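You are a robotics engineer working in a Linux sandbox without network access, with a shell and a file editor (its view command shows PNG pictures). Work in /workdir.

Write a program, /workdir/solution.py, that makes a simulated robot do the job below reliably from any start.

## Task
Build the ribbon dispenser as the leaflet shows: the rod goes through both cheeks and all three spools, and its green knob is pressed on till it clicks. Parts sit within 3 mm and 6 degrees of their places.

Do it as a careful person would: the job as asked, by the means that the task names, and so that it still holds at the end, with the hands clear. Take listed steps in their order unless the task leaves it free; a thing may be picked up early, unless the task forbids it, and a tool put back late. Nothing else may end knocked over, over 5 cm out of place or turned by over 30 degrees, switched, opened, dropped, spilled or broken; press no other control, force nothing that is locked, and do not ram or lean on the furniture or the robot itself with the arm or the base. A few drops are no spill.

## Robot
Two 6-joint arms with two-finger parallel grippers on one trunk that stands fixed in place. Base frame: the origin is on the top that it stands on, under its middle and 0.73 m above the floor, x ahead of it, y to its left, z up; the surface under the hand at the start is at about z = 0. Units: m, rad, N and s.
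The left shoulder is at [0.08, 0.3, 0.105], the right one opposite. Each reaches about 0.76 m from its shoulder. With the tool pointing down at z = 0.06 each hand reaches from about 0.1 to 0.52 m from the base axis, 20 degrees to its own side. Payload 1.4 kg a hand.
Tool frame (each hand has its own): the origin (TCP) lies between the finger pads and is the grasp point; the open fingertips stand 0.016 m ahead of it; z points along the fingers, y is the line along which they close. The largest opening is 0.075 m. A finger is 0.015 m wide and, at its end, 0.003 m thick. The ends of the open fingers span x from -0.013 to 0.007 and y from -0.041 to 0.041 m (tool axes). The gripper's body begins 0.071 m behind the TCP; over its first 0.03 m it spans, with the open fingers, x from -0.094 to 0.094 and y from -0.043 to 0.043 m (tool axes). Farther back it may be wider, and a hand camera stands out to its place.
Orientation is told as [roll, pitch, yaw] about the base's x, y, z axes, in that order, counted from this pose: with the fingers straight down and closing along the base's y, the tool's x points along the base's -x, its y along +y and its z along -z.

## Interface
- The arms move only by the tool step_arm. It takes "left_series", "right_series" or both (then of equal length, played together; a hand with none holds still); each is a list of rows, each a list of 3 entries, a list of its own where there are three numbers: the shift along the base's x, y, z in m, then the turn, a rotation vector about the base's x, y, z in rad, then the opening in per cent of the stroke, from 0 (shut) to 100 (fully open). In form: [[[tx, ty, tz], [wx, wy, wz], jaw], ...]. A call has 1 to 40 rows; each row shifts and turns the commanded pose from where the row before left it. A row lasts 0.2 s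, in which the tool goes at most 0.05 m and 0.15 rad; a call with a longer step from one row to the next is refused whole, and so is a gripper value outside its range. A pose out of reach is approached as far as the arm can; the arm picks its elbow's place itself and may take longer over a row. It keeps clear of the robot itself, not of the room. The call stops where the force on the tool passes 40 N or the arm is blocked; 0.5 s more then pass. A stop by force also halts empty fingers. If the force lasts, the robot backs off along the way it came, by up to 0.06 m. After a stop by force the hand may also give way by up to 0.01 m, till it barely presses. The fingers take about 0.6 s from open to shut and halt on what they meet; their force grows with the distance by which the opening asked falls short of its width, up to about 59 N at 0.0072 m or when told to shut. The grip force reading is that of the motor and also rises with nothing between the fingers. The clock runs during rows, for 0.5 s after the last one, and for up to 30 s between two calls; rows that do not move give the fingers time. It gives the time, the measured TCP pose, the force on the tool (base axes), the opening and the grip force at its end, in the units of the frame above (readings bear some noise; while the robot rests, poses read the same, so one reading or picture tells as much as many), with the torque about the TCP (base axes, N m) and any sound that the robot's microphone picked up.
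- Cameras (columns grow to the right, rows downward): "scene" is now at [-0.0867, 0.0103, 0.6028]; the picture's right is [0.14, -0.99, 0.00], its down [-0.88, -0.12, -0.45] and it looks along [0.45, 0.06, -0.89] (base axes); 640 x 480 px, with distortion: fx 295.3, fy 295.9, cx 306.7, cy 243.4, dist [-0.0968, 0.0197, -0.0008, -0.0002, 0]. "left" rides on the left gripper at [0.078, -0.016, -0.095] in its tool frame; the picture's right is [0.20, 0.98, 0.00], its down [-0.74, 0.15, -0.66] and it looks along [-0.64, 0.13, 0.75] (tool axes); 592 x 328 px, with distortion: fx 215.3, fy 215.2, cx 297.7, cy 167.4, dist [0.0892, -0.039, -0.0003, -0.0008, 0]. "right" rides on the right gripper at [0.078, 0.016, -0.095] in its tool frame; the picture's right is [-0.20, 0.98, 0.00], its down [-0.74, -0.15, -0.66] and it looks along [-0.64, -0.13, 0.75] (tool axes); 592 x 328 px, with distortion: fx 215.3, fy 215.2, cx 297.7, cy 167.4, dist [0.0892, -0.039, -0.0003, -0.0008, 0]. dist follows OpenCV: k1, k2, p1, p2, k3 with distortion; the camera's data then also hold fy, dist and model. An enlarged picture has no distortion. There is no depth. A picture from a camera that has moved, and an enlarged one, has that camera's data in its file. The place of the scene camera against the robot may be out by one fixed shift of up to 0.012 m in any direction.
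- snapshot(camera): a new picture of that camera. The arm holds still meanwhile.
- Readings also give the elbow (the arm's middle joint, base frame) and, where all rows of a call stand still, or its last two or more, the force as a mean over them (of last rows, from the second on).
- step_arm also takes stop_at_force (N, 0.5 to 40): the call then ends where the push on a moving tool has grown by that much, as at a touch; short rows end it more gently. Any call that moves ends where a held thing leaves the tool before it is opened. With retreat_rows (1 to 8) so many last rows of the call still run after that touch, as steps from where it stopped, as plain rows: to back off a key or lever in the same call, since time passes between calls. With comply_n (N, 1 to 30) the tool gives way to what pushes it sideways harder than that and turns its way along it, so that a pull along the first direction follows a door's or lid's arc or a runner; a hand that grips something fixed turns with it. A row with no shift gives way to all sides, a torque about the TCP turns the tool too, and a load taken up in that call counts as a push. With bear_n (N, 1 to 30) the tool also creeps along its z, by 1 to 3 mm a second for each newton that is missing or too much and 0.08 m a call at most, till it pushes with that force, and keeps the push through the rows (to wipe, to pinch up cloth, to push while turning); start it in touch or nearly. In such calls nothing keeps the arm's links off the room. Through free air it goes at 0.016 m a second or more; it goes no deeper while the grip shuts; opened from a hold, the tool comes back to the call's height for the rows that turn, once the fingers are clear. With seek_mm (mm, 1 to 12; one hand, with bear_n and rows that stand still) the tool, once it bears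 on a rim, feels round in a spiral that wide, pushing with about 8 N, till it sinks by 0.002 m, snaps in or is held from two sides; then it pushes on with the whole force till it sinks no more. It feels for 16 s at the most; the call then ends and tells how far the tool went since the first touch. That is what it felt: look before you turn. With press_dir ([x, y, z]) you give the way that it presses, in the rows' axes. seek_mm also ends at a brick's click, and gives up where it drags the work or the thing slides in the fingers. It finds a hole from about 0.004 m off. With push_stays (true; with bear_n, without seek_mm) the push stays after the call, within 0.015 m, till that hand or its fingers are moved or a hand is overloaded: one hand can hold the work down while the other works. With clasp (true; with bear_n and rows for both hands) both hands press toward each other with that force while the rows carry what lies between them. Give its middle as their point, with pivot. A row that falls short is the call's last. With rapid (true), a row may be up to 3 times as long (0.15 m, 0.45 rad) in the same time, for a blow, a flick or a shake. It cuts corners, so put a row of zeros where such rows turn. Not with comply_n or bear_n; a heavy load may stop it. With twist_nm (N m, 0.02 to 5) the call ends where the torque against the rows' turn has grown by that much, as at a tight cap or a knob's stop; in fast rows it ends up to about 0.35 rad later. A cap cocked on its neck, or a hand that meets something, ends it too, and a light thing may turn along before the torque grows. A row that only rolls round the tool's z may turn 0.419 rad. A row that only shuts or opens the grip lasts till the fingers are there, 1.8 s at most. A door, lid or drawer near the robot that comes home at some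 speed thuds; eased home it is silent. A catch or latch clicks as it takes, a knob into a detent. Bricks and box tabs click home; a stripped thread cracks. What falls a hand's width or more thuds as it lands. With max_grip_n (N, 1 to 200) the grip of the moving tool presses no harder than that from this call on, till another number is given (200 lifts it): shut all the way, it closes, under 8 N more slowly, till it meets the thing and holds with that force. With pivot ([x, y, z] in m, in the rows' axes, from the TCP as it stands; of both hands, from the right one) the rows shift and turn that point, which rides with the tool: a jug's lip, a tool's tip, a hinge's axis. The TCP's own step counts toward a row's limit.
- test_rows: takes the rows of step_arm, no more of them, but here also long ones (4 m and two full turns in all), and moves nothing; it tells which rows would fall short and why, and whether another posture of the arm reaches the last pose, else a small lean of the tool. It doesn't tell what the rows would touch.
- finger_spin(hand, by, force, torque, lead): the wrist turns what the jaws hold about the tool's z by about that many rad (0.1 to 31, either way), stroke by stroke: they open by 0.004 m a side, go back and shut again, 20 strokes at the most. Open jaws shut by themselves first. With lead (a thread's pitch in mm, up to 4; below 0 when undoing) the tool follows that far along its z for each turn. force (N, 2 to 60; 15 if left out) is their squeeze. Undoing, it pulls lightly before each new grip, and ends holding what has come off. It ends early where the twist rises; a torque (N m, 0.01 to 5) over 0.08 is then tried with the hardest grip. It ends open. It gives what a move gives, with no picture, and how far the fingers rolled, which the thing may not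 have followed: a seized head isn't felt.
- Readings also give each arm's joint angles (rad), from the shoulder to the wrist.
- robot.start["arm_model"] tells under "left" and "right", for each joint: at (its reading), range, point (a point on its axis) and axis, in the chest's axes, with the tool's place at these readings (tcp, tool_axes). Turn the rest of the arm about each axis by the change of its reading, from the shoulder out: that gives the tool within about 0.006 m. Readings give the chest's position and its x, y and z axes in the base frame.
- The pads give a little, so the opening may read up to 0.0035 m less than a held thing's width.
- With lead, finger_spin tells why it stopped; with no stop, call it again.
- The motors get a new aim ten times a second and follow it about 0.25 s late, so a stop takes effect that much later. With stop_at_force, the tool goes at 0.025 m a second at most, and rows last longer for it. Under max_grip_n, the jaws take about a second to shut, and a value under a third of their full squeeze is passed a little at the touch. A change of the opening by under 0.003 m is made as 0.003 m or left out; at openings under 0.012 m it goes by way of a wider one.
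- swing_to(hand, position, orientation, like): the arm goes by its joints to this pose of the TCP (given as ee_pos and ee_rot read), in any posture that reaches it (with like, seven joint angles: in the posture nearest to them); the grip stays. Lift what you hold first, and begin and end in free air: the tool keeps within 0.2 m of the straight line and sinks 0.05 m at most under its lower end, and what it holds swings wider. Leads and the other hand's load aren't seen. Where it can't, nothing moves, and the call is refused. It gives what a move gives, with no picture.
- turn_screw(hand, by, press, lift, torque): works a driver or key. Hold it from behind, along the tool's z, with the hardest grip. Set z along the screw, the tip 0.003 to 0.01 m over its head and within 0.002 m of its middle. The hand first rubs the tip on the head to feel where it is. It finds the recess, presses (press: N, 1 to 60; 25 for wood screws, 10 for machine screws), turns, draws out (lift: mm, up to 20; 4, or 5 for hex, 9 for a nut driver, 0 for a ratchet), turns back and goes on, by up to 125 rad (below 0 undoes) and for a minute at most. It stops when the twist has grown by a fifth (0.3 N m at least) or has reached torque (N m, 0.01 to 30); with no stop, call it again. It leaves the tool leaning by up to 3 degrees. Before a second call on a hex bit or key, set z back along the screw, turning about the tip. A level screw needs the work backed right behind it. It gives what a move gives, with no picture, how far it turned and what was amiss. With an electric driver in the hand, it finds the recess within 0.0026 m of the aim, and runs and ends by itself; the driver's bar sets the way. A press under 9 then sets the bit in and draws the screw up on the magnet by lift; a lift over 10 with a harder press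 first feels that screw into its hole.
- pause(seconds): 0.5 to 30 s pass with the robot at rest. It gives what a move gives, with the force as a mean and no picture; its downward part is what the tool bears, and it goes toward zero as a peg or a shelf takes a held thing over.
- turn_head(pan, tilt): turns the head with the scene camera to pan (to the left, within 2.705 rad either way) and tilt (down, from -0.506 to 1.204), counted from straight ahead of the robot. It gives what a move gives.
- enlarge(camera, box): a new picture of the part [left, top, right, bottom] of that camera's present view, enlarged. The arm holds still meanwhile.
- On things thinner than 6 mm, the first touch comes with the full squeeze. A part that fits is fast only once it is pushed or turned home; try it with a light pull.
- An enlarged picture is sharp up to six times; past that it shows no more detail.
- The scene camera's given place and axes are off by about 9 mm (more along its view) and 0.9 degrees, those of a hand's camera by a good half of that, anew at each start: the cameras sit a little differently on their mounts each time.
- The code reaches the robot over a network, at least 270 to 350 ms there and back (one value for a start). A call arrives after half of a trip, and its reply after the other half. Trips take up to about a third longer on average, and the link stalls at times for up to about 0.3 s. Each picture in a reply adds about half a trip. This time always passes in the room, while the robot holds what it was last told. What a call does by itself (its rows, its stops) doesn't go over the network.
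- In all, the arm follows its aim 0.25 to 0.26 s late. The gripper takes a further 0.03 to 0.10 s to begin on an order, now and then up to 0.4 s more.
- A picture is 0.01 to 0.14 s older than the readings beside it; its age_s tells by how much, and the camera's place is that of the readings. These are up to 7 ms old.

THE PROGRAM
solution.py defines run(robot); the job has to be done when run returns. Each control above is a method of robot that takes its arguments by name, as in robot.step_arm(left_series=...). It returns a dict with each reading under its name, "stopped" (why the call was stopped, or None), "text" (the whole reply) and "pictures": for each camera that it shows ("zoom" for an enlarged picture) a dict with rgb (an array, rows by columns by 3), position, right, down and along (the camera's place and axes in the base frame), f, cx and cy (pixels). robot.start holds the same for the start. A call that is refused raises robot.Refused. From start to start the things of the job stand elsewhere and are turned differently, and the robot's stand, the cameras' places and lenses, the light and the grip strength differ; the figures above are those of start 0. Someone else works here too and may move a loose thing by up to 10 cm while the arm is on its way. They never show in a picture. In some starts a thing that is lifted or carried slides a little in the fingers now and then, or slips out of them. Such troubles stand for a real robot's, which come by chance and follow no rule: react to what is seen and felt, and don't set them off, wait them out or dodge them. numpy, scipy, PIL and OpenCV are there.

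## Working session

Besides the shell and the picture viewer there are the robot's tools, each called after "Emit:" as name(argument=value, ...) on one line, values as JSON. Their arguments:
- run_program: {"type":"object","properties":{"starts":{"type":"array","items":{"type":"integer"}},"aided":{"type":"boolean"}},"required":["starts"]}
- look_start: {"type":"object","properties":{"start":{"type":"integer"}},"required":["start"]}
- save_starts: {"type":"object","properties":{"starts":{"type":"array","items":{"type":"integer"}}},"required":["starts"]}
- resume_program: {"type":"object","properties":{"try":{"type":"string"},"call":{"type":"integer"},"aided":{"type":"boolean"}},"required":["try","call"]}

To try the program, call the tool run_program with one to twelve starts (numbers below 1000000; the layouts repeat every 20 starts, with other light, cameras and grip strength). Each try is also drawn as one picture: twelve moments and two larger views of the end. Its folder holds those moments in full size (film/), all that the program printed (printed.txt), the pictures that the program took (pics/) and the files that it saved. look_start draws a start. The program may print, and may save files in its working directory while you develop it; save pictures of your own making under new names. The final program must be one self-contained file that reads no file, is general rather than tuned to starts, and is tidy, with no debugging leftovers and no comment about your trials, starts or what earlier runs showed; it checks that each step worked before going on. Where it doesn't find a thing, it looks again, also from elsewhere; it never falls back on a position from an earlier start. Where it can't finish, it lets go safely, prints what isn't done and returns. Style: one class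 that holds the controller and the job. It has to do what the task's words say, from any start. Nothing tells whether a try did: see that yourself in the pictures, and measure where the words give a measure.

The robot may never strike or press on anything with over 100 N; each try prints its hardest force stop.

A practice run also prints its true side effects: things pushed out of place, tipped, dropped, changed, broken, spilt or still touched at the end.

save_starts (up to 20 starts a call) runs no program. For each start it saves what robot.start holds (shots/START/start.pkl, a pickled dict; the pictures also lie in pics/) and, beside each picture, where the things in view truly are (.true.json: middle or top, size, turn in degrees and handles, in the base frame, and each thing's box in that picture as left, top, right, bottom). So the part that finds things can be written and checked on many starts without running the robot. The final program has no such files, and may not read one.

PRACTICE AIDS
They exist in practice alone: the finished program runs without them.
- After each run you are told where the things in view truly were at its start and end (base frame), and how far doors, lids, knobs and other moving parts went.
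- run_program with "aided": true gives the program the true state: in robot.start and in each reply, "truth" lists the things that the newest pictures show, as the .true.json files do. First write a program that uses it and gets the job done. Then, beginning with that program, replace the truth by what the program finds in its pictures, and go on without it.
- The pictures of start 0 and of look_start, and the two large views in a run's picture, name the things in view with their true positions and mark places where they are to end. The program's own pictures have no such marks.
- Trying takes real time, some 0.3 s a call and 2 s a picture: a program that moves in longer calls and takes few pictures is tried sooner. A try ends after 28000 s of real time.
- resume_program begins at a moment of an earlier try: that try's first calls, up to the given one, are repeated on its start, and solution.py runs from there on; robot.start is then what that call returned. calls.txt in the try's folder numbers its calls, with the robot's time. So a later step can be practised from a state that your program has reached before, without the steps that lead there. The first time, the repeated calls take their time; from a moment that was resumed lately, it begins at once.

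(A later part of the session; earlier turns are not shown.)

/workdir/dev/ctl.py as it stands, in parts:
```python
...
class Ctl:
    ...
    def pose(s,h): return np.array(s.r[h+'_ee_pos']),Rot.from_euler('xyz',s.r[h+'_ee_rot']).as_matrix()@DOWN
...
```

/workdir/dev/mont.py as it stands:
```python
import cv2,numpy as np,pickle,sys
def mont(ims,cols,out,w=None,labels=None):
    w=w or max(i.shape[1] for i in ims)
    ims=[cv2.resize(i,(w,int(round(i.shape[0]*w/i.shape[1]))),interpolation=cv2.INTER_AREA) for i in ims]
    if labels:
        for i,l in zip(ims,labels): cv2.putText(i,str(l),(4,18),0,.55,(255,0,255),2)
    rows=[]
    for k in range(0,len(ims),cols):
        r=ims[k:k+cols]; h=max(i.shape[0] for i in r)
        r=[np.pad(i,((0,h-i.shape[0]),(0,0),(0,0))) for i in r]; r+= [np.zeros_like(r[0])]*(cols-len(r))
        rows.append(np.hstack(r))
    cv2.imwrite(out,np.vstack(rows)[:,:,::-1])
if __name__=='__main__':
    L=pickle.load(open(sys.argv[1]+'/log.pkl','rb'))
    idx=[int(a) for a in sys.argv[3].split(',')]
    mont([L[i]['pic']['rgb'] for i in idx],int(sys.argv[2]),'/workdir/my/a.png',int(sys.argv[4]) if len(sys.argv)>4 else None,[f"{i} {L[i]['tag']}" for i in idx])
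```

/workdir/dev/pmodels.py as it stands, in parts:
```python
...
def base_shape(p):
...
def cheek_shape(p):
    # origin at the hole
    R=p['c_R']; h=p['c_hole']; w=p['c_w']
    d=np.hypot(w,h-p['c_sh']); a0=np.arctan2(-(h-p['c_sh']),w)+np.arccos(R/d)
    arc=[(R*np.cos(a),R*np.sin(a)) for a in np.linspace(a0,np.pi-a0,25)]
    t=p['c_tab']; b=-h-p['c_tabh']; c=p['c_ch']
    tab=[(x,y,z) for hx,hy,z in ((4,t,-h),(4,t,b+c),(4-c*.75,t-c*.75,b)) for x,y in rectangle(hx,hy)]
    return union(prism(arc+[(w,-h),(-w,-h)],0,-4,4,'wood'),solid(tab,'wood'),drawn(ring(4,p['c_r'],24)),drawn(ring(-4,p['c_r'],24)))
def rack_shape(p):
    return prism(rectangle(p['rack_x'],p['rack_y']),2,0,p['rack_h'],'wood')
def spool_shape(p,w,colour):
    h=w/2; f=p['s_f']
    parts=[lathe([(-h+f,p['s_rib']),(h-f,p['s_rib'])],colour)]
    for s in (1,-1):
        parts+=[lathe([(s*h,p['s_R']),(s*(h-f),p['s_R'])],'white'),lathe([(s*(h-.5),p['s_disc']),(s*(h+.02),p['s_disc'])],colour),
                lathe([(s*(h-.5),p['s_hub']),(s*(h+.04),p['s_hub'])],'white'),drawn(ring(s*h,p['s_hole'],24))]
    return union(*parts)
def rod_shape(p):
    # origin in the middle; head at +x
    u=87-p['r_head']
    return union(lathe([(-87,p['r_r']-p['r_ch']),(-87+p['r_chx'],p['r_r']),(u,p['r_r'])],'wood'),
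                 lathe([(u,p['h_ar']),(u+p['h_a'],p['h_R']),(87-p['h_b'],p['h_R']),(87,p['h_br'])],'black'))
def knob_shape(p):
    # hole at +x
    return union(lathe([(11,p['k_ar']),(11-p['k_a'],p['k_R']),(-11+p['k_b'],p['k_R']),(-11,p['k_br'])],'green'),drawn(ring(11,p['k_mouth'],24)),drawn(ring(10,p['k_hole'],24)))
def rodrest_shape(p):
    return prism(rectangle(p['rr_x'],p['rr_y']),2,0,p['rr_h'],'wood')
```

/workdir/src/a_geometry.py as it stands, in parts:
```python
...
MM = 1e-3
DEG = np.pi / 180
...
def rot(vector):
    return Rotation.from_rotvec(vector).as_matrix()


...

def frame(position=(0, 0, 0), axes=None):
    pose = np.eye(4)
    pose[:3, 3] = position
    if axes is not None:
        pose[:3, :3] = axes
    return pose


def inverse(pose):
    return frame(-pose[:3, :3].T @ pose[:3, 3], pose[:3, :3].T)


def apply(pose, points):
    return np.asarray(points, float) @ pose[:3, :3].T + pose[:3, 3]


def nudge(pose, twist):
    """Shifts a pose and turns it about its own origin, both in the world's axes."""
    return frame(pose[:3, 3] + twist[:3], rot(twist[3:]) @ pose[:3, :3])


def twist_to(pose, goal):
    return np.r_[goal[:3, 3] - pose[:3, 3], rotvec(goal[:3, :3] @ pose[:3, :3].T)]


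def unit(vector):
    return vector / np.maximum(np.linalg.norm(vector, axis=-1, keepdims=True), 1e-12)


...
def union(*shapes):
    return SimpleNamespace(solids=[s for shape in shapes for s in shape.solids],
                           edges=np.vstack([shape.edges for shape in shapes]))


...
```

```bash
cd /workdir; cat > src/c_vision.py <<'EOF'


# ---------------------------------------------------------------- pictures

COLOURS = ["other", "wood", "white", "black", "red", "yellow", "blue", "green", "table"]


def ramp(value, none, full):
    return np.clip((value - none) / (full - none), 0, 1)


def log_colour(rgb):
    """Log brightness, redness and blueness."""
    level = np.log(rgb.astype(np.float32) + 8)
    return np.stack([level[..., 1], level[..., 0] - level[..., 1], level[..., 2] - level[..., 1]], -1)


def table_colour(rgb, before=None):
    """The green table's colour in this picture; all other colours are judged against it."""
    tone = log_colour(cv2.resize(rgb, None, fx=0.25, fy=0.25, interpolation=cv2.INTER_AREA)).reshape(-1, 3)
    if before is None:
        table = (tone[:, 1] < -0.05) & (tone[:, 2] < -0.03) & (tone[:, 0] > 4.2)
    else:
        table = (np.abs(tone[:, 1:] - before[1:]).max(1) < 0.09) & (tone[:, 0] > 4.0)
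    if table.mean() < 0.06:
        return np.array([5.1, -0.17, -0.2]) if before is None else before
    return np.median(tone[table], 0)


def likeness(tone):
    """How well each pixel fits each of COLOURS, from 0 to 1."""
    light, red, blue = tone[..., 0], tone[..., 1], tone[..., 2]
    grey = ramp(red, -0.08, 0.02) * ramp(red, 0.45, 0.33) * ramp(blue, -0.15, -0.03) * ramp(blue, 0.5, 0.35)
    black = grey * ramp(light, -0.35, -0.65)
    return np.stack([
        1 - 0.8 * black,
        ramp(red, 0.06, 0.2) * ramp(red, 1.1, 0.85) * np.maximum(ramp(blue, 0.12, 0.0), ramp(light, 0.1, 0.3)),
        ramp(red, 0.0, 0.08) * ramp(red, 0.6, 0.4) * ramp(blue, -0.2, -0.08) * ramp(light, -1.1, -0.7),
        black,
        ramp(red, 0.55, 0.8) * ramp(blue, -0.3, -0.1),
        ramp(red, 0.0, 0.12) * ramp(red, 0.8, 0.6) * ramp(blue, -0.2, -0.45),
        ramp(blue, 0.22, 0.42) * ramp(red, 0.35, 0.2),
        ramp(red, -0.1, -0.25) * ramp(blue, 0.25, 0.1),
        ramp(np.abs(red), 0.16, 0.08) * ramp(np.abs(blue), 0.22, 0.12) * ramp(light, -1.2, -0.8)], -1)


def camera_pose(picture):
    axes = np.array([picture["right"], picture["down"], picture["along"]]).T
    return frame(picture["position"], Rotation.from_matrix(axes).as_matrix())


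def make_view(picture, table, camera):
    """A picture without lens distortion, ready for measuring; camera is the body that took it."""
    rgb = np.ascontiguousarray(picture["rgb"])
    lens = np.array([[picture["f"], 0, picture["cx"]], [0, picture.get("fy", picture["f"]), picture["cy"]], [0, 0, 1]])
    if picture.get("dist") is not None:
        rgb = cv2.undistort(rgb, lens, np.array(picture["dist"], float))
    return SimpleNamespace(rgb=rgb, table=table, camera=camera, focal=np.diag(lens)[:2].copy(), centre=lens[:2, 2],
                           size=np.array(rgb.shape[1::-1]), layers={})


def layer(view, blur):
    """Tone (3 channels) and colour likeness of the smoothed picture."""
    if blur not in view.layers:
        smooth = cv2.GaussianBlur(view.rgb.astype(np.float32), (0, 0), blur)
        tone = (log_colour(smooth) - view.table).astype(np.float32)
        view.layers[blur] = tone, likeness(tone).astype(np.float32)
    return view.layers[blur]


def project(view, points):
    local = apply(inverse(view.camera.pose), points)
    return local[..., :2] / np.maximum(local[..., 2:], 1e-3) * view.focal + view.centre


def rays(view, pixels):
    flat = (np.asarray(pixels, float) - view.centre) / view.focal
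    return unit(np.concatenate([flat, np.ones(flat.shape[:-1] + (1,))], -1)) @ view.camera.pose[:3, :3].T


def at_height(view, pixels, height):
    ray, eye = rays(view, pixels), view.camera.pose[:3, 3]
    return eye + ray * (height - eye[2]) / np.minimum(ray[..., 2:], -1e-3)


# ---------------------------------------------------------------- fitting shapes to pictures

def body(pose, shift, turn, shape=None):
    """Something whose pose is fitted: shift and turn say how far off it may be along and about x, y and z."""
    return SimpleNamespace(pose=pose.copy(), prior=pose.copy(), shape=shape, seen=0.0, count=0, doubt=None,
                           spread=np.r_[np.broadcast_to(shift, 3), np.broadcast_to(turn, 3)] + 1e-7)


def cast(eye, directions, things, inset=0.0):
    """Distance to the first solid along each ray, and that solid's colour."""
    distance = np.full(len(directions), np.inf)
    colour = np.zeros(len(directions), int)
    for thing in things:
        origin, local = apply(inverse(thing.pose), eye), directions @ thing.pose[:3, :3]
        for part in thing.shape.solids:
            to_middle = part.middle - origin
            near = np.flatnonzero(to_middle @ to_middle - (local @ to_middle) ** 2 < part.radius ** 2)
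            if not len(near):
                continue
            rate = local[near] @ part.planes[:, :3].T
            reach = -(part.planes[:, :3] @ origin + part.planes[:, 3] + inset) / np.where(rate == 0, 1e-12, rate)
            enter = np.where(rate < 0, reach, -np.inf).max(1)
            hit = (enter < np.where(rate >= 0, reach, np.inf).min(1)) & (enter > 0) & (enter < distance[near])
            distance[near[hit]] = enter[hit]
            colour[near[hit]] = COLOURS.index(part.colour)
    return distance, colour


def visible_edges(view, thing, things, margin, most=500):
    """The edge points of a thing that show in a view, with the colours due on their two sides."""
    edges, eye = thing.shape.edges, view.camera.pose[:3, 3]
    sight = edges[:, :3] - apply(inverse(thing.pose), eye)
    edges = edges[(sight * edges[:, 6:9]).sum(1) * (sight * edges[:, 9:]).sum(1) <= 0]
    points = apply(thing.pose, edges[:, :3])
    pixels = project(view, points)
    along = project(view, apply(thing.pose, edges[:, :3] + MM * edges[:, 3:6])) - pixels
    depth = (points - eye) @ view.camera.pose[:3, 2]
    keep = ((pixels > 3) & (pixels < view.size - 4)).all(1) & (depth > 0.02)
    keep &= np.linalg.norm(along, axis=1) * depth > 0.25 * MM * view.focal[0]
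    keep = np.flatnonzero(keep)
    length = np.linalg.norm(points[keep] - eye, axis=1)
    keep = keep[cast(eye, unit(points[keep] - eye), things, 0.12 * MM)[0] > length]
    if len(keep) > most:
        keep = keep[np.linspace(0, len(keep) - 1, most).astype(int)]
    normal = unit(along[keep])[:, ::-1] * [1, -1]
    sides = [cast(eye, rays(view, pixels[keep] + sign * margin * normal), things)[1] for sign in (-1, 1)]
    return SimpleNamespace(local=edges[keep, :3], pixels=pixels[keep], normal=normal, sides=sides)


def contrast(before, after):
    step = after - before
    return np.sqrt(step[..., 0] ** 2 + 6 * step[..., 1] ** 2 + 3 * step[..., 2] ** 2)


def edge_score(view, edges, pixels, gap):
    """How much each of several placements (pixels: placements by points by 2) looks like these edges."""
    tone, like = layer(view, gap / 2)
    inside = ((pixels > 0) & (pixels < view.size - 1)).all(-1)
    tones, fit = [], 1.0
    for sign, colour in zip((-1, 1), edges.sides):
        spot = np.clip(np.rint(pixels + sign * gap * edges.normal), 0, view.size - 1).astype(np.int32)
        index = spot[..., 1] * view.size[0] + spot[..., 0]
        tones.append(tone.reshape(-1, 3)[index])
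        fit = fit * like.reshape(-1)[index * len(COLOURS) + colour]
    same = edges.sides[0] == edges.sides[1]
    if not same.all():
        change = tones[1] - tones[0]
        change[..., 0] *= np.where(same, 1.0, 0.35)
        step = contrast(0, change)
    else:
        step = contrast(*tones)
    return (inside * fit * np.minimum(step / np.where(same, 0.3, 0.7), 1) * np.where(same, 0.6, 1.0)).mean(-1)


def search(views, things, movers, spread, gaps=(8, 5, 3, 2), tries=500, pivot=None):
    """Moves the movers together, as one rigid group, to where the things' edges fit the views best."""
    random = np.random.default_rng(0)
    pivot = movers[0].pose[:3, 3].copy() if pivot is None else pivot
    cover, best = np.diag(np.square(spread)) + 1e-14 * np.eye(6), 0.0
    for gap in gaps:
        twists = random.multivariate_normal(np.zeros(6), cover, tries)
        twists[0] = 0
        turns = rot(twists[:, 3:])
        score, total = np.zeros(tries), 0
        for view in views:
            riding = any(view.camera is mover for mover in movers)
            for thing in things:
                if not len(thing.shape.edges) or riding == any(thing is mover for mover in movers):
                    continue
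                edges = visible_edges(view, thing, things, gap, 160)
                points = apply(thing.pose, edges.local) - pivot
                if len(points) < 4:
                    continue
                moved = (points - twists[:, None, :3]) @ turns if riding else \
                    points @ turns.transpose(0, 2, 1) + twists[:, None, :3]
                score += len(points) * edge_score(view, edges, project(view, moved + pivot), gap)
                total += len(points)
        if not total:
            return 0.0
        order = np.argsort(-score)
        step, best = twists[order[0]], score[order[0]] / total
        elite = twists[order[:max(8, tries // 25)]] - step
        cover = 0.7 * elite.T @ elite / len(elite) + 0.04 * cover
        for mover in movers:
            turn = rot(step[3:])
            mover.pose = frame(turn @ (mover.pose[:3, 3] - pivot) + pivot + step[:3], turn @ mover.pose[:3, :3])
        pivot = pivot + step[:3]
    return best


def sample(image, spots):
    spots = spots.astype(np.float32)
    return cv2.remap(image, spots[..., 0], spots[..., 1], cv2.INTER_LINEAR, borderMode=cv2.BORDER_REPLICATE)


def find_edges(view, edges, reach):
    """Looks across each edge point for the real edge: its offset in pixels and how clear it is."""
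    steps = np.arange(-reach - 3, reach + 3.1, 0.5)
    line = edges.pixels[:, None] + steps[:, None] * edges.normal[:, None]
    along = edges.normal[:, None, ::-1] * [1, -1]
    image = cv2.GaussianBlur(view.rgb.astype(np.float32), (0, 0), 0.6) if "fine" not in view.layers else view.layers["fine"]
    view.layers["fine"] = image
    rgb = sum(sample(image, line + shift * along) for shift in (-3, -1.5, 0, 1.5, 3)) / 5
    tone = log_colour(rgb) - view.table
    like, rows = likeness(tone), np.arange(len(rgb))
    fit = like[rows, :-12, edges.sides[0]] * like[rows, 12:, edges.sides[1]]
    level = (rgb[:, 2:-10] + rgb[:, 10:-2]) / 2 + 8
    slope = (rgb[:, 8:-4] - rgb[:, 4:-8]) / level
    slope = np.stack([slope[..., 1], slope[..., 0] - slope[..., 1], slope[..., 2] - slope[..., 1]], -1)
    same = (edges.sides[0] == edges.sides[1])[:, None]
    strength = contrast(0, slope)
    clear = fit * ramp(strength, np.where(same, 0.025, 0.06), np.where(same, 0.14, 0.35))
    middle = strength[:, 1:-1]
    peak = (middle >= strength[:, :-2]) & (middle > strength[:, 2:])
    offsets = steps[7:-7]
    merit = peak * clear[:, 1:-1] * middle ** 0.5 * np.exp(-0.5 * (offsets / (0.6 * reach)) ** 2)
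    k = merit.argmax(1)
    low, top, high = strength[rows, k], strength[rows, k + 1], strength[rows, k + 2]
    fraction = np.clip((high - low) / np.maximum(2 * (2 * top - low - high), 1e-6), -0.5, 0.5)
    return offsets[k] + 0.5 * fraction, (peak * clear[:, 1:-1])[rows, k]


def refine(views, things, reaches=(6, 4, 3, 2.5)):
    """Fits the poses of all things and cameras together to the edges in the views."""
    bodies = list({id(b): b for b in things + [view.camera for view in views]}.values())
    slot = {id(b): slice(6 * i, 6 * i + 6) for i, b in enumerate(bodies)}
    spread = np.concatenate([b.spread for b in bodies])
    for reach in reaches:
        rows, offsets, weights, owners = [np.zeros((0, len(spread)))], [[]], [[]], []
        for v, view in enumerate(views):
            eye, axes = view.camera.pose[:3, 3], view.camera.pose[:3, :3]
            for thing in things:
                edges = visible_edges(view, thing, things, 3)
                if not len(edges.local):
                    continue
                offset, clear = find_edges(view, edges, reach)
                points = apply(thing.pose, edges.local)
                local = (points - eye) @ axes
                pull = edges.normal * view.focal / local[:, 2:]
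                pull = np.c_[pull, -(pull * local[:, :2]).sum(1) / local[:, 2]] @ axes.T
                row = np.zeros((len(points), len(spread)))
                row[:, slot[id(thing)]] = np.c_[pull, np.cross(points - thing.pose[:3, 3], pull)]
                row[:, slot[id(view.camera)]] = -np.c_[pull, np.cross(points - eye, pull)]
                rows.append(row * spread)
                offsets.append(offset)
                weights.append(clear)
                owners += [(id(thing), v)] * len(points)
        rows, offsets, weights = np.vstack(rows), np.concatenate(offsets), np.concatenate(weights)
        drift = np.concatenate([twist_to(b.prior, b.pose) for b in bodies]) / spread
        step = np.zeros(len(spread))
        for scale in np.linspace(reach / 2, max(0.7, reach / 5), 6):
            weight = 0.3 * weights / (1 + ((offsets - rows @ step) / scale) ** 2) ** 2
            firmness = rows.T @ (rows * weight[:, None]) + np.eye(len(spread))
            step = np.linalg.solve(firmness, rows.T @ (weight * offsets) - drift)
        for b in bodies:
            b.pose = nudge(b.pose, (step * spread)[slot[id(b)]])
    owners = np.array(owners, np.int64).reshape(-1, 2)
    found = ramp(weights, 0.05, 0.4) * (np.abs(offsets - rows @ step) < 1.3)
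    cover = np.linalg.inv(firmness) * np.outer(spread, spread)
    for b in bodies:
        mine = owners[:, 0] == id(b)
        b.count, b.seen = found[mine].sum(), found[mine].sum() / max(mine.sum(), 1)
        b.shares = [found[mine & (owners[:, 1] == v)].sum() / max((mine & (owners[:, 1] == v)).sum(), 1) for v in range(len(views))]
        b.doubt = np.sqrt(np.diag(cover)[slot[id(b)]])
EOF
cat > dev/lib.py <<'EOF'
import pickle,sys,time,glob,json
sys.path.insert(0,'/workdir/dev')
for f in ['src/a_geometry.py','src/c_vision.py','dev/pmodels.py']:
    exec(compile(open('/workdir/'+f).read(),'/workdir/'+f,'exec'))
from mont import mont
np.set_printoptions(precision=2,suppress=True,linewidth=200)
def draw(view,things,s=1):
    im=cv2.resize(view.rgb,None,fx=s,fy=s,interpolation=cv2.INTER_CUBIC)
    for t in things:
        e=visible_edges(view,t,things,3,3000)
        if not len(e.local): continue
        off,cl=find_edges(view,e,2.5)
        for p,o,c in zip(e.pixels,off,cl):
            q=((p+.5)*s-.5)*16
            cv2.circle(im,(int(q[0]),int(q[1])),14,(0,0,255) if abs(o)<1.3 and c>.2 else (255,0,255),-1,cv2.LINE_AA,4)
    return im
def yawpose(c,yaw): return frame(c,rot(Z*yaw*DEG))
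EOF
cat > dev/t1.py <<'EOF'
from lib import *
L=pickle.load(open('/workdir/runs/005_start4/log.pkl','rb'))
shape=base_shape(P); print(len(shape.edges))
ims=[]
for i in [1,3,7,12,15,19]:
    l=L[i]; cam=body(camera_pose(l['pic']),.006,2*DEG)
    v=make_view(l['pic'],table_colour(l['pic']['rgb']),cam)
    b=body(yawpose([.257,-.007,0],53),0,0,shape)
    t=time.time()
    s=search([v],[b],[cam],np.r_[[.004]*3,[1.5*DEG]*3],gaps=(12,8,5,3,2))
    t1=time.time()
    refine([v],[b])
    print(i,s,b.seen,twist_to(cam.prior,cam.pose)*([1e3]*3+[1/DEG]*3),t1-t,time.time()-t1)
    ims.append(draw(v,[b],2))
mont(ims,2,'/workdir/my/a.png',700)
EOF
cd dev; python3 t1.py
```

```text
2064
1 0.40976199100308797 0.5123574791872724 [-2.15  0.02  4.68 -0.45  0.21 -0.06] 0.4756429195404053 0.04712843894958496
3 0.32619359359885236 0.32930659039272286 [5.94 1.97 1.01 0.87 1.18 0.26] 0.24666953086853027 0.03339028358459473
7 0.3676385641692467 0.44087419533063166 [ 8.91 -1.09 -8.46  3.58  2.51  0.81] 0.19616460800170898 0.02720952033996582
12 0.36689641208052065 0.4571331708919928 [  2.06  -1.47 -13.39   4.21   1.97   0.57] 0.1681673526763916 0.024988889694213867
15 0.37966385586304413 0.39736711569232225 [5.   4.01 3.91 2.35 2.19 0.14] 0.17037463188171387 0.02890300750732422
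19 0.3530999742606252 0.40878244355006244 [-2.99 -2.75 -1.23  0.85 -0.74  1.27] 0.17411136627197266 0.02763986587524414
```

View /workdir/my/a.png

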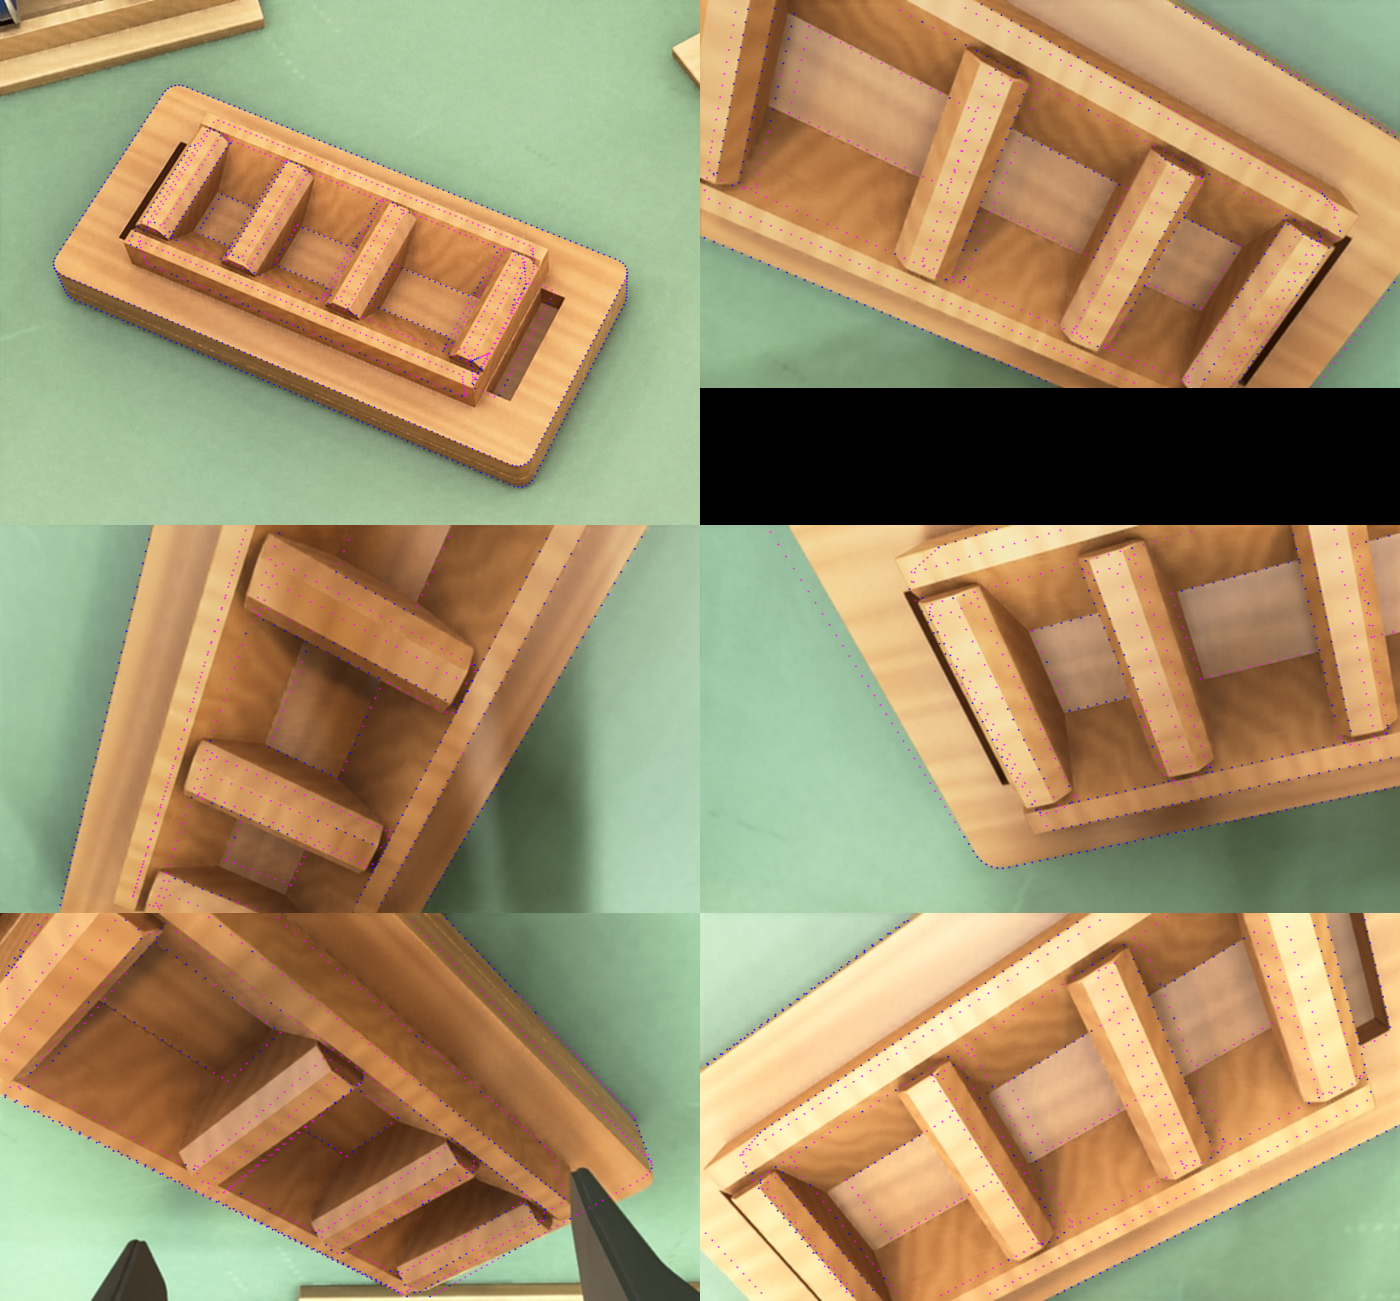

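```bash
cd /workdir/dev; cat > pfit.py <<'EOF'
from lib import *
from scipy.spatial import cKDTree
def pfit(groups,P,names,reaches,sig=2.0):
    """groups: list of (views, things); things have .make(p)"""
    P0=dict(P)
    for reach in reaches:
        makers={t.make for vs,ts in groups for t in ts}
        shapes={m:m(P) for m in makers}; der={}
        for m in makers:
            e=shapes[m].edges; D=np.zeros((len(e),len(names),3))
            key=lambda e:np.c_[e[:,:3],np.abs(e[:,3:6])*.01]
            for k,n in enumerate(names):
                q=dict(P); q[n]+=.02; e2=m(q).edges
                j=cKDTree(key(e2)).query(key(e))[1]; d=e2[j,:3]-e[:,:3]; d-=e2[j,3:6]*(d*e2[j,3:6]).sum(1)[:,None]
                d[np.linalg.norm(d,axis=1)>6e-5]=0
                D[:,k]=d/.02
            der[m]=(cKDTree(e[:,:3]),D)
        bodies={}
        for vs,ts in groups:
            for t in ts: t.shape=shapes[t.make]; bodies[id(t)]=t
            for v in vs: bodies[id(v.camera)]=v.camera
        bodies=list(bodies.values()); slot={id(b):slice(6*i,6*i+6) for i,b in enumerate(bodies)}
        spread=np.concatenate([b.spread for b in bodies]+[[sig]*len(names)])
        rows=[];offs=[];ws=[]
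        for vs,ts in groups:
          for view in vs:
            eye,axes=view.camera.pose[:3,3],view.camera.pose[:3,:3]
            for t in ts:
                e=visible_edges(view,t,ts,3,1200)
                if not len(e.local): continue
                o,c=find_edges(view,e,reach)
                pts=apply(t.pose,e.local); local=(pts-eye)@axes
                pull=e.normal*view.focal/local[:,2:]; pull=np.c_[pull,-(pull*local[:,:2]).sum(1)/local[:,2]]@axes.T
                row=np.zeros((len(pts),len(spread)))
                row[:,slot[id(t)]]=np.c_[pull,np.cross(pts-t.pose[:3,3],pull)]
                row[:,slot[id(view.camera)]]=-np.c_[pull,np.cross(pts-eye,pull)]
                tree,D=der[t.make]
                row[:,-len(names):]=np.einsum('nkc,nc->nk',D[tree.query(e.local)[1]],pull@t.pose[:3,:3])
                rows.append(row*spread);offs.append(o);ws.append(c)
        rows=np.vstack(rows);offs=np.concatenate(offs);ws=np.concatenate(ws)
        drift=np.concatenate([twist_to(b.prior,b.pose) for b in bodies]+[[P[n]-P0[n] for n in names]])/spread
        step=np.zeros(len(spread))
        for scale in np.linspace(reach/1.5,max(.7,reach/4),6):
            w=.3*ws/(1+((offs-rows@step)/scale)**2)**2
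            H=rows.T@(rows*w[:,None])+np.eye(len(spread))
            step=np.linalg.solve(H,rows.T@(w*offs)-drift)
        inl=((ws>.2)&(np.abs(offs-rows@step)<1.3)).mean()
        step*=spread
        for b in bodies: b.pose=nudge(b.pose,step[slot[id(b)]])
        for k,n in enumerate(names): P[n]+=step[-len(names)+k]
    sd=np.sqrt(np.diag(np.linalg.inv(H)))[-len(names):]*sig
    print('inl %.2f'%inl,' '.join(f'{n}={P[n]:.2f}({s:.2f})' for n,s in zip(names,sd)))
    for vs,ts in groups:
        for t in ts: t.shape=t.make(P)
def thing(make,pose,shift=0,turn=0):
    b=body(pose,shift,turn,make(P)); b.make=make; return b
def group(L,idx,shift=.006,turn=2*DEG):
    cam=body(camera_pose(L[idx[0]]['pic']),shift,turn)
    tab=table_colour(L[idx[0]]['pic']['rgb'])
    return [make_view(L[i]['pic'],table_colour(L[i]['pic']['rgb'],tab),cam) for i in idx],cam
def load(r): return pickle.load(open(glob.glob(f'/workdir/runs/{r:03d}_*/log.pkl')[0],'rb'))
EOF
cat > t2.py <<'EOF'
from pfit import *
P.update(wall_out=26.5,wall_in=22,wall_top=30,dw=20,half=58,d0a=-58,d0b=-49,d3a=49,d3b=58,slot=63)
L=load(5); L4=load(4)
G=[]
for LL,idx,pose in [(L,i,yawpose([.257,-.007,0],53)) for i in [[1],[2,3,4,5],[6,7,8,9],[10,11,12,13],[14,15,16,17],[18,19,20,21]]]+[(L4,[0],yawpose([.186,.002,0],51))]:
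    vs,cam=group(LL,idx); b=thing(base_shape,pose)
    search(vs,[b],[cam],np.r_[[.004]*3,[1.5*DEG]*3],gaps=(12,8,5,3,2)); refine(vs,[b]); G.append((vs,[b]))
names='plate corner wall_out wall_in wall_top floor half dw dch dchz d0a d0b d1a d1b d2a d2b d3a d3b slot slot_x slot_y'.split()
pfit(G,P,names,[10,10,8,8,6,6])
pfit(G,P,names,[6,5,4,4,3,3,2.5])
for vs,ts in G: print(twist_to(vs[0].camera.prior,vs[0].camera.pose)*([1e3]*3+[1/DEG]*3))
mont([draw(G[g][0][k],G[g][1],2) for g,k in [(1,3),(2,3),(3,2),(4,1)]],2,'/workdir/my/a.png',750)
EOF
python3 t2.py
```

```text
inl 0.86 plate=18.04(0.05) corner=5.09(0.16) wall_out=27.06(0.02) wall_in=22.14(0.02) wall_top=32.02(0.05) floor=8.36(0.02) half=61.44(0.06) dw=19.93(0.02) dch=2.99(0.02) dchz=4.15(0.04) d0a=-61.58(0.04) d0b=-49.46(0.04) d1a=-15.28(0.05) d1b=-6.36(0.05) d2a=18.62(0.04) d2b=30.68(0.05) d3a=49.63(0.04) d3b=61.76(0.05) slot=63.29(1.41) slot_x=4.79(1.41) slot_y=20.28(0.10)
inl 0.88 plate=18.19(0.06) corner=5.16(0.17) wall_out=27.07(0.02) wall_in=22.15(0.02) wall_top=32.14(0.05) floor=8.36(0.02) half=61.50(0.06) dw=19.95(0.02) dch=3.01(0.02) dchz=4.08(0.05) d0a=-61.59(0.05) d0b=-49.48(0.05) d1a=-15.36(0.06) d1b=-6.36(0.05) d2a=18.60(0.05) d2b=30.70(0.05) d3a=49.64(0.05) d3b=61.75(0.05) slot=63.33(1.41) slot_x=4.83(1.41) slot_y=20.28(0.10)
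[-1.05  0.48  8.17 -0.47  0.34 -0.1 ]
[-1.71  4.74 -2.91  0.14 -1.76  0.88]
[-5.16  5.12 -3.56  1.08 -1.57  0.86]
[-5.95  4.09 -0.65  1.23 -1.04  0.9 ]
[-3.61  5.43 -1.74  0.27 -1.72  1.02]
[-2.86  3.52 -0.53 -0.14 -1.52  1.17]
[  5.59  -8.05 -11.88   0.09  -0.1   -0.23]
```

View /workdir/my/a.png

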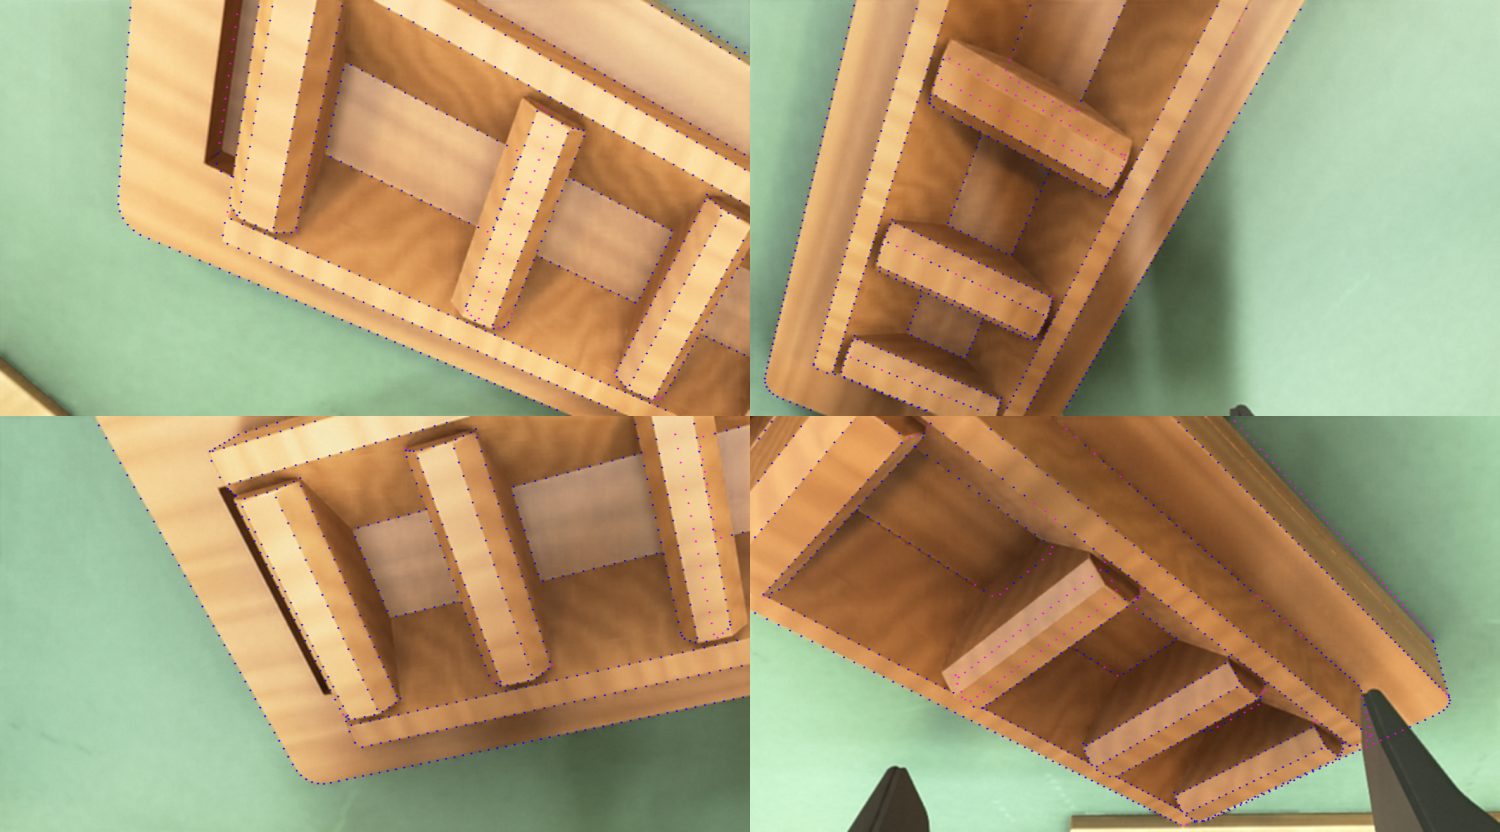

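```bash
cd /workdir/dev; sed -i 's/^P.update.*/P.update(plate=18,wall_out=27,wall_in=22.1,wall_top=32,floor=8.3,dw=20,half=61.5,dch=3,dchz=4,d0a=-61.5,d0b=-49.5,d1a=-18.5,d1b=-6.5,d2a=18.5,d2b=30.5,d3a=49.5,d3b=61.5,slot=67.5,slot_x=4.3,slot_y=20.3)/; s/^names=.*/names="plate corner wall_out wall_in wall_top floor half dw dch dchz dtop d0a d0b d1a d1b d2a d2b d3a d3b slot slot_x slot_y".split()/' t2.py; python3 t2.py | head -2
cat > t3.py <<'EOF'
from pfit import *
L=load(5); L4=load(4)
import json
def zoomlog(run,n):
    d=glob.glob(f'/workdir/runs/{run:03d}_*')[0]; p=json.load(open(f'{d}/pics/{n:03d}_zoom.json')); p['rgb']=cv2.imread(f'{d}/pics/{n:03d}_zoom.png')[:,:,::-1].copy(); return [dict(pic=p)]
P.update(c_hole=32,c_R=22,c_tabh=10,rack_x=42,rack_y=40,rack_h=15)
def rack2(p):
    c=cheek_shape(p); out=[rack_shape(p)]
    for s in (1,-1):
        T=frame(np.array([s*p['rack_s'],0,p['rack_h']+p['c_hole']])*MM)
        e=c.edges.copy(); e[:,:3]+=T[:3,3]
        sol=[SimpleNamespace(planes=np.c_[b.planes[:,:3],b.planes[:,3]-b.planes[:,:3]@T[:3,3]],colour=b.colour,middle=b.middle+T[:3,3],radius=b.radius) for b in c.solids]
        out.append(SimpleNamespace(solids=sol,edges=e))
    return union(*out)
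G=[]
for LL,idx,pose in [(L4,[25,26],yawpose([.183,.183,0],4)),(L4,[27,28],yawpose([.183,.183,0],4)),(L,[24],yawpose([.248,.179,0],6)),(L,[25],yawpose([.248,.179,0],6)),(zoomlog(2,6),[0],yawpose([.266,.239,0],22))]:
    vs,cam=group(LL,idx); b=thing(rack2,pose)
    print(search(vs,[b],[cam],np.r_[[.005]*3,[1.5*DEG]*3],gaps=(12,12,8,5,3,2))); refine(vs,[b]); G.append((vs,[b]))
names='c_hole c_r c_R rack_x rack_y rack_h rack_s'.split()
pfit(G,P,names,[14,14,10,10,8,8,6,6],4)
pfit(G,P,names,[6,5,4,4,3,3,2.5])
vs,cam=group(L,[31,32]); ck=thing(cheek_shape,yawpose([.247,.057,.103],90),.004,3*DEG); cam.spread[:]=1e-6
search(vs,[ck],[ck],np.r_[[.005]*3,[3*DEG]*3],gaps=(12,12,8,5,3,2)); refine(vs,[ck]); G.append((vs,[ck]))
pfit(G,P,names+'c_tab c_tabh c_ch'.split(),[8,6,5,4,4,3,3,2.5])
mont([draw(G[g][0][-1],G[g][1],2) for g in [0,1,4,5]],2,'/workdir/my/a.png',750)
EOF
python3 t3.py
```

```text
inl 0.92 plate=15.62(0.16) corner=5.26(0.16) wall_out=27.06(0.02) wall_in=22.14(0.02) wall_top=29.57(0.16) floor=8.36(0.02) half=61.51(0.05) dw=19.93(0.02) dch=3.00(0.01) dchz=4.13(0.04) dtop=32.47(0.17) d0a=-61.56(0.04) d0b=-49.41(0.04) d1a=-18.42(0.04) d1b=-6.32(0.04) d2a=18.64(0.04) d2b=30.72(0.04) d3a=49.66(0.04) d3b=61.80(0.05) slot=66.08(0.04) slot_x=4.23(0.04) slot_y=20.27(0.08)
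inl 0.94 plate=15.64(0.16) corner=5.24(0.17) wall_out=27.06(0.02) wall_in=22.14(0.02) wall_top=29.58(0.17) floor=8.36(0.02) half=61.47(0.06) dw=19.95(0.02) dch=3.01(0.02) dchz=4.08(0.04) dtop=32.43(0.17) d0a=-61.53(0.04) d0b=-49.42(0.04) d1a=-18.43(0.04) d1b=-6.31(0.05) d2a=18.64(0.04) d2b=30.74(0.05) d3a=49.67(0.04) d3b=61.78(0.05) slot=66.10(0.04) slot_x=4.22(0.04) slot_y=20.28(0.08)
0.584714254454233
0.5303960684807217
0.3444414042053159
0.593134332862912
0.5041385927765628
inl 0.85 c_hole=30.45(0.16) c_r=5.62(0.07) c_R=23.27(0.09) rack_x=41.62(0.10) rack_y=39.47(0.08) rack_h=14.79(0.17) rack_s=25.59(0.07)
inl 0.91 c_hole=30.30(0.18) c_r=5.74(0.08) c_R=23.19(0.11) rack_x=41.42(0.12) rack_y=39.41(0.10) rack_h=14.67(0.18) rack_s=25.59(0.08)
inl 0.86 c_hole=30.42(0.18) c_r=5.75(0.08) c_R=23.29(0.11) rack_x=41.49(0.12) rack_y=39.50(0.10) rack_h=14.73(0.18) rack_s=25.64(0.08) c_tab=19.23(0.41) c_tabh=9.44(0.34) c_ch=0.04(0.24)
```

View /workdir/my/a.png

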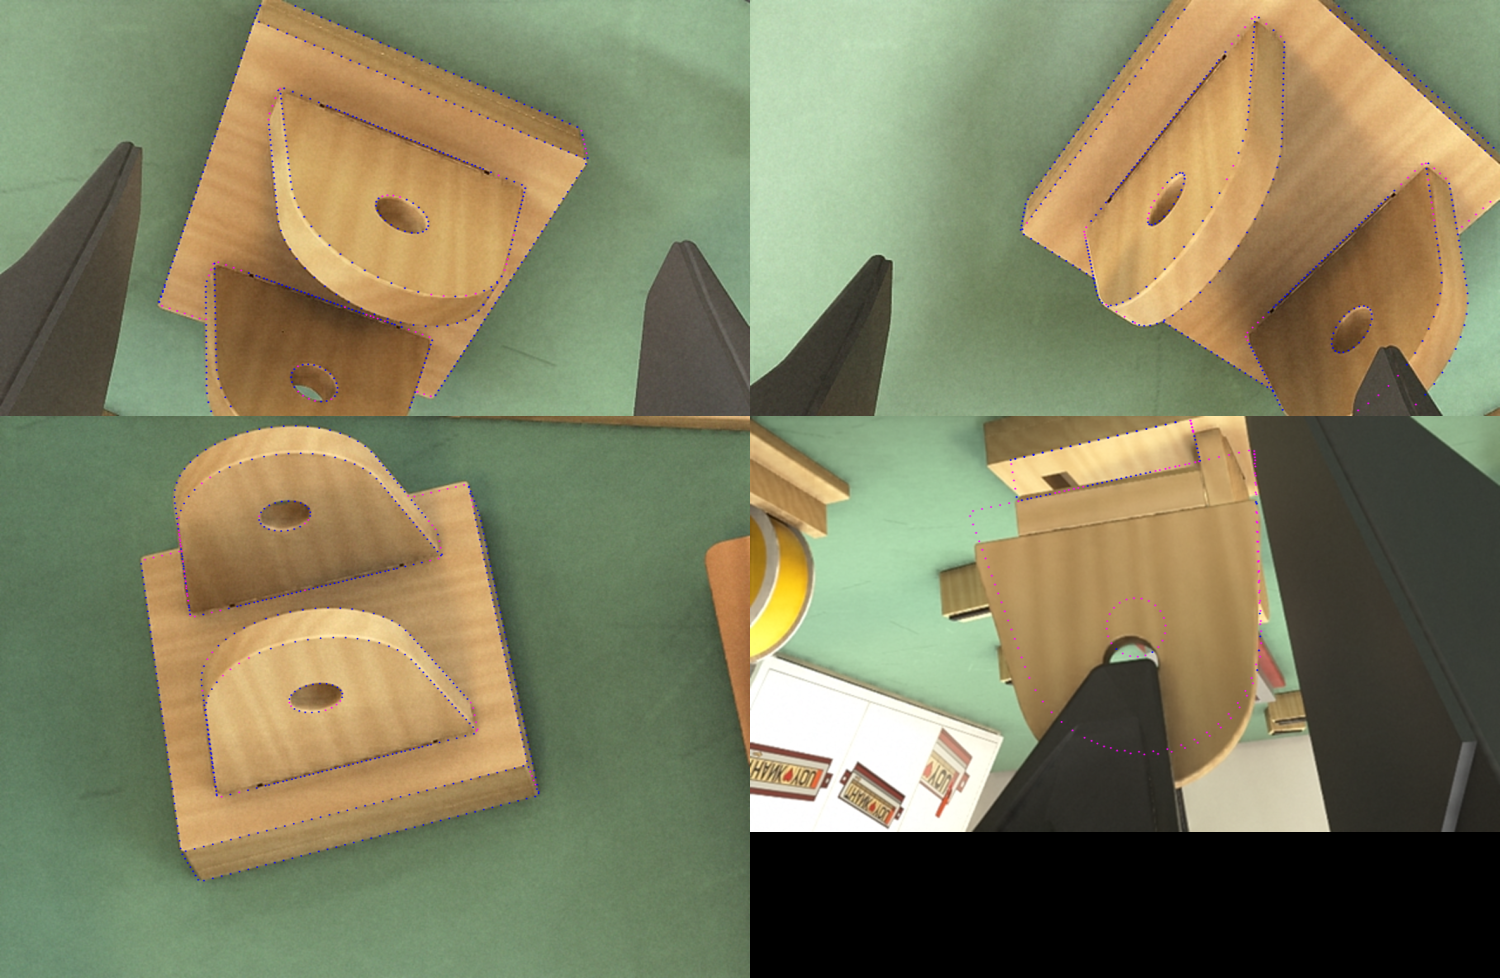

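```bash
cd /workdir/dev; cat >> pfit.py <<'EOF'
def zoomlog(run,n):
    d=glob.glob(f'/workdir/runs/{run:03d}_*')[0]; p=json.load(open(f'{d}/pics/{n:03d}_zoom.json')); p['rgb']=cv2.imread(f'{d}/pics/{n:03d}_zoom.png')[:,:,::-1].copy(); return [dict(pic=p)]
def moved(c,T):
    e=c.edges.copy(); R=T[:3,:3]; e[:,:3]=apply(T,e[:,:3])
    for k in (3,6,9): e[:,k:k+3]=e[:,k:k+3]@R.T
    sol=[SimpleNamespace(planes=np.c_[b.planes[:,:3]@R.T,b.planes[:,3]-b.planes[:,:3]@R.T@T[:3,3]],colour=b.colour,middle=apply(T,b.middle),radius=b.radius) for b in c.solids]
    return SimpleNamespace(solids=sol,edges=e)
EOF
sed -i "s/c_hole=32,c_R=22,c_tabh=10,rack_x=42,rack_y=40,rack_h=15/c_hole=30,c_R=24,c_tabh=10,rack_x=42,rack_y=40,rack_h=15,c_ch=1.5/; s/rack_h rack_s/rack_h c_w/; s/\[.247,.057,.103\]/[.247,.057,.109]/; s/14,14,10,10,8,8,6,6/8,6,6/" t3.py; sed -i '$d' t3.py; python3 t3.py | tail -2
cat > t4.py <<'EOF'
from pfit import *
L4=load(4)
def red(p): return spool_shape(p,30,'red')
def yel(p): return spool_shape(p,24,'yellow')
def blu(p): return spool_shape(p,18,'blue')
G=[]
s3=[[0.328, 0.166, 0.036],[0.342, 0.281, 0.036],[0.335, 0.225, 0.036]]; s2=[[0.387, 0.17, 0.036],[0.383, 0.286, 0.036],[0.385, 0.23, 0.036]]
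for LL,idx,pos,yaw in [(L4,[29,30],s3,83),(L4,[31,32],s3,83),(zoomlog(2,8),[0],s2,92)]:
    vs,cam=group(LL,idx); ts=[thing(m,yawpose(c,yaw),[.0004,.0004,.0001],.003) for m,c in zip((red,yel,blu),pos)]
    print(search(vs,ts,[cam],np.r_[[.005]*3,[1.5*DEG]*3],gaps=(12,12,8,5,3,2))); refine(vs,ts); G.append((vs,ts))
pfit(G,P,'s_f s_rib s_disc s_hub s_hole'.split(),[8,8,6,6,4,3,3,2.5])
ims=[draw(G[g][0][-1],G[g][1],2) for g in [0,2]]
G=[]
P.update(rr_h=6,rx=0,ry=23,rz=23,kx=-72,ky=-17.5,kz=22,ryaw=3.5,kyaw=6.5)
def rr(p):
    return union(rodrest_shape(p),moved(rod_shape(p),yawpose(np.array([p['rx'],p['ry'],p['rz']])*MM,p['ryaw'])),moved(knob_shape(p),yawpose(np.array([p['kx'],p['ky'],p['kz']])*MM,p['kyaw'])))
P.update(rx=2.8,ry=24.9,kx=-70.7,ky=-22.9)
for LL,idx,pose in [(L4,i,yawpose([.358,-.167,0],-79.3)) for i in ([13,14],[15,16],[17,18],[19,20],[21,22],[23,24])]+[(zoomlog(2,9),[0],yawpose([.314,-.14,0],-97.7))]:
    vs,cam=group(LL,idx); b=thing(rr,pose)
    print(search(vs,[b],[cam],np.r_[[.005]*3,[1.5*DEG]*3],gaps=(12,12,8,5,3,2))); refine(vs,[b]); G.append((vs,[b]))
names='rr_h rx ry rz kx ky kz ryaw kyaw r_r r_ch r_chx r_head h_a h_ar h_b h_br k_a k_ar k_b k_br k_hole k_mouth'.split()
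pfit(G,P,names,[14,14,10,10,8,8,6,6],2)
pfit(G,P,names,[6,4,3,3,2.5],2)
ims+=[draw(G[g][0][-1],G[g][1],2) for g in [1,4,5,6]]
mont(ims,2,'/workdir/my/a.png',700)
EOF
python3 t4.py
```

```text
inl 0.91 c_hole=30.66(0.21) c_r=5.81(0.08) c_R=23.57(0.08) rack_x=41.99(0.08) rack_y=39.98(0.08) rack_h=14.82(0.18) c_w=30.49(0.10)
inl 0.88 c_hole=30.62(0.20) c_r=5.79(0.08) c_R=23.58(0.08) rack_x=42.00(0.08) rack_y=39.98(0.07) rack_h=14.81(0.18) c_w=30.56(0.10) c_tab=20.23(0.20) c_tabh=9.20(0.25) c_ch=0.04(0.26)
0.5185608658950379
0.5483533995390251
0.7680506643277027
inl 0.73 s_f=1.32(0.03) s_rib=24.89(0.07) s_disc=22.72(0.06) s_hub=12.98(0.08) s_hole=7.84(0.13)
0.4181400855540461
0.43370938369532974
0.4292957696126899
0.4479828095197986
0.4433157487396049
0.49603197461123116
0.49236319507179954
inl 0.74 rr_h=4.13(0.14) rx=3.60(0.15) ry=25.99(0.14) rz=21.21(0.24) kx=-69.67(0.12) ky=-23.92(0.10) kz=22.06(0.20) ryaw=-0.09(0.05) kyaw=0.17(0.25) r_r=4.97(0.02) r_ch=1.50(2.00) r_chx=-0.17(0.18) r_head=21.58(0.13) h_a=1.43(0.09) h_ar=10.48(0.26) h_b=4.07(0.13) h_br=7.45(0.26) k_a=1.99(0.07) k_ar=9.86(0.09) k_b=4.04(0.08) k_br=8.00(0.07) k_hole=5.20(2.00) k_mouth=5.28(0.18)
inl 0.75 rr_h=4.17(0.16) rx=3.52(0.17) ry=25.85(0.17) rz=21.41(0.27) kx=-69.85(0.13) ky=-24.03(0.12) kz=21.98(0.22) ryaw=-0.05(0.05) kyaw=0.10(0.30) r_r=4.96(0.03) r_ch=1.50(2.00) r_chx=-0.15(0.20) r_head=21.67(0.15) h_a=1.50(0.11) h_ar=10.04(0.33) h_b=4.06(0.14) h_br=7.50(0.30) k_a=2.00(0.08) k_ar=9.88(0.10) k_b=4.04(0.09) k_br=8.01(0.07) k_hole=5.20(2.00) k_mouth=5.99(0.13)
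```

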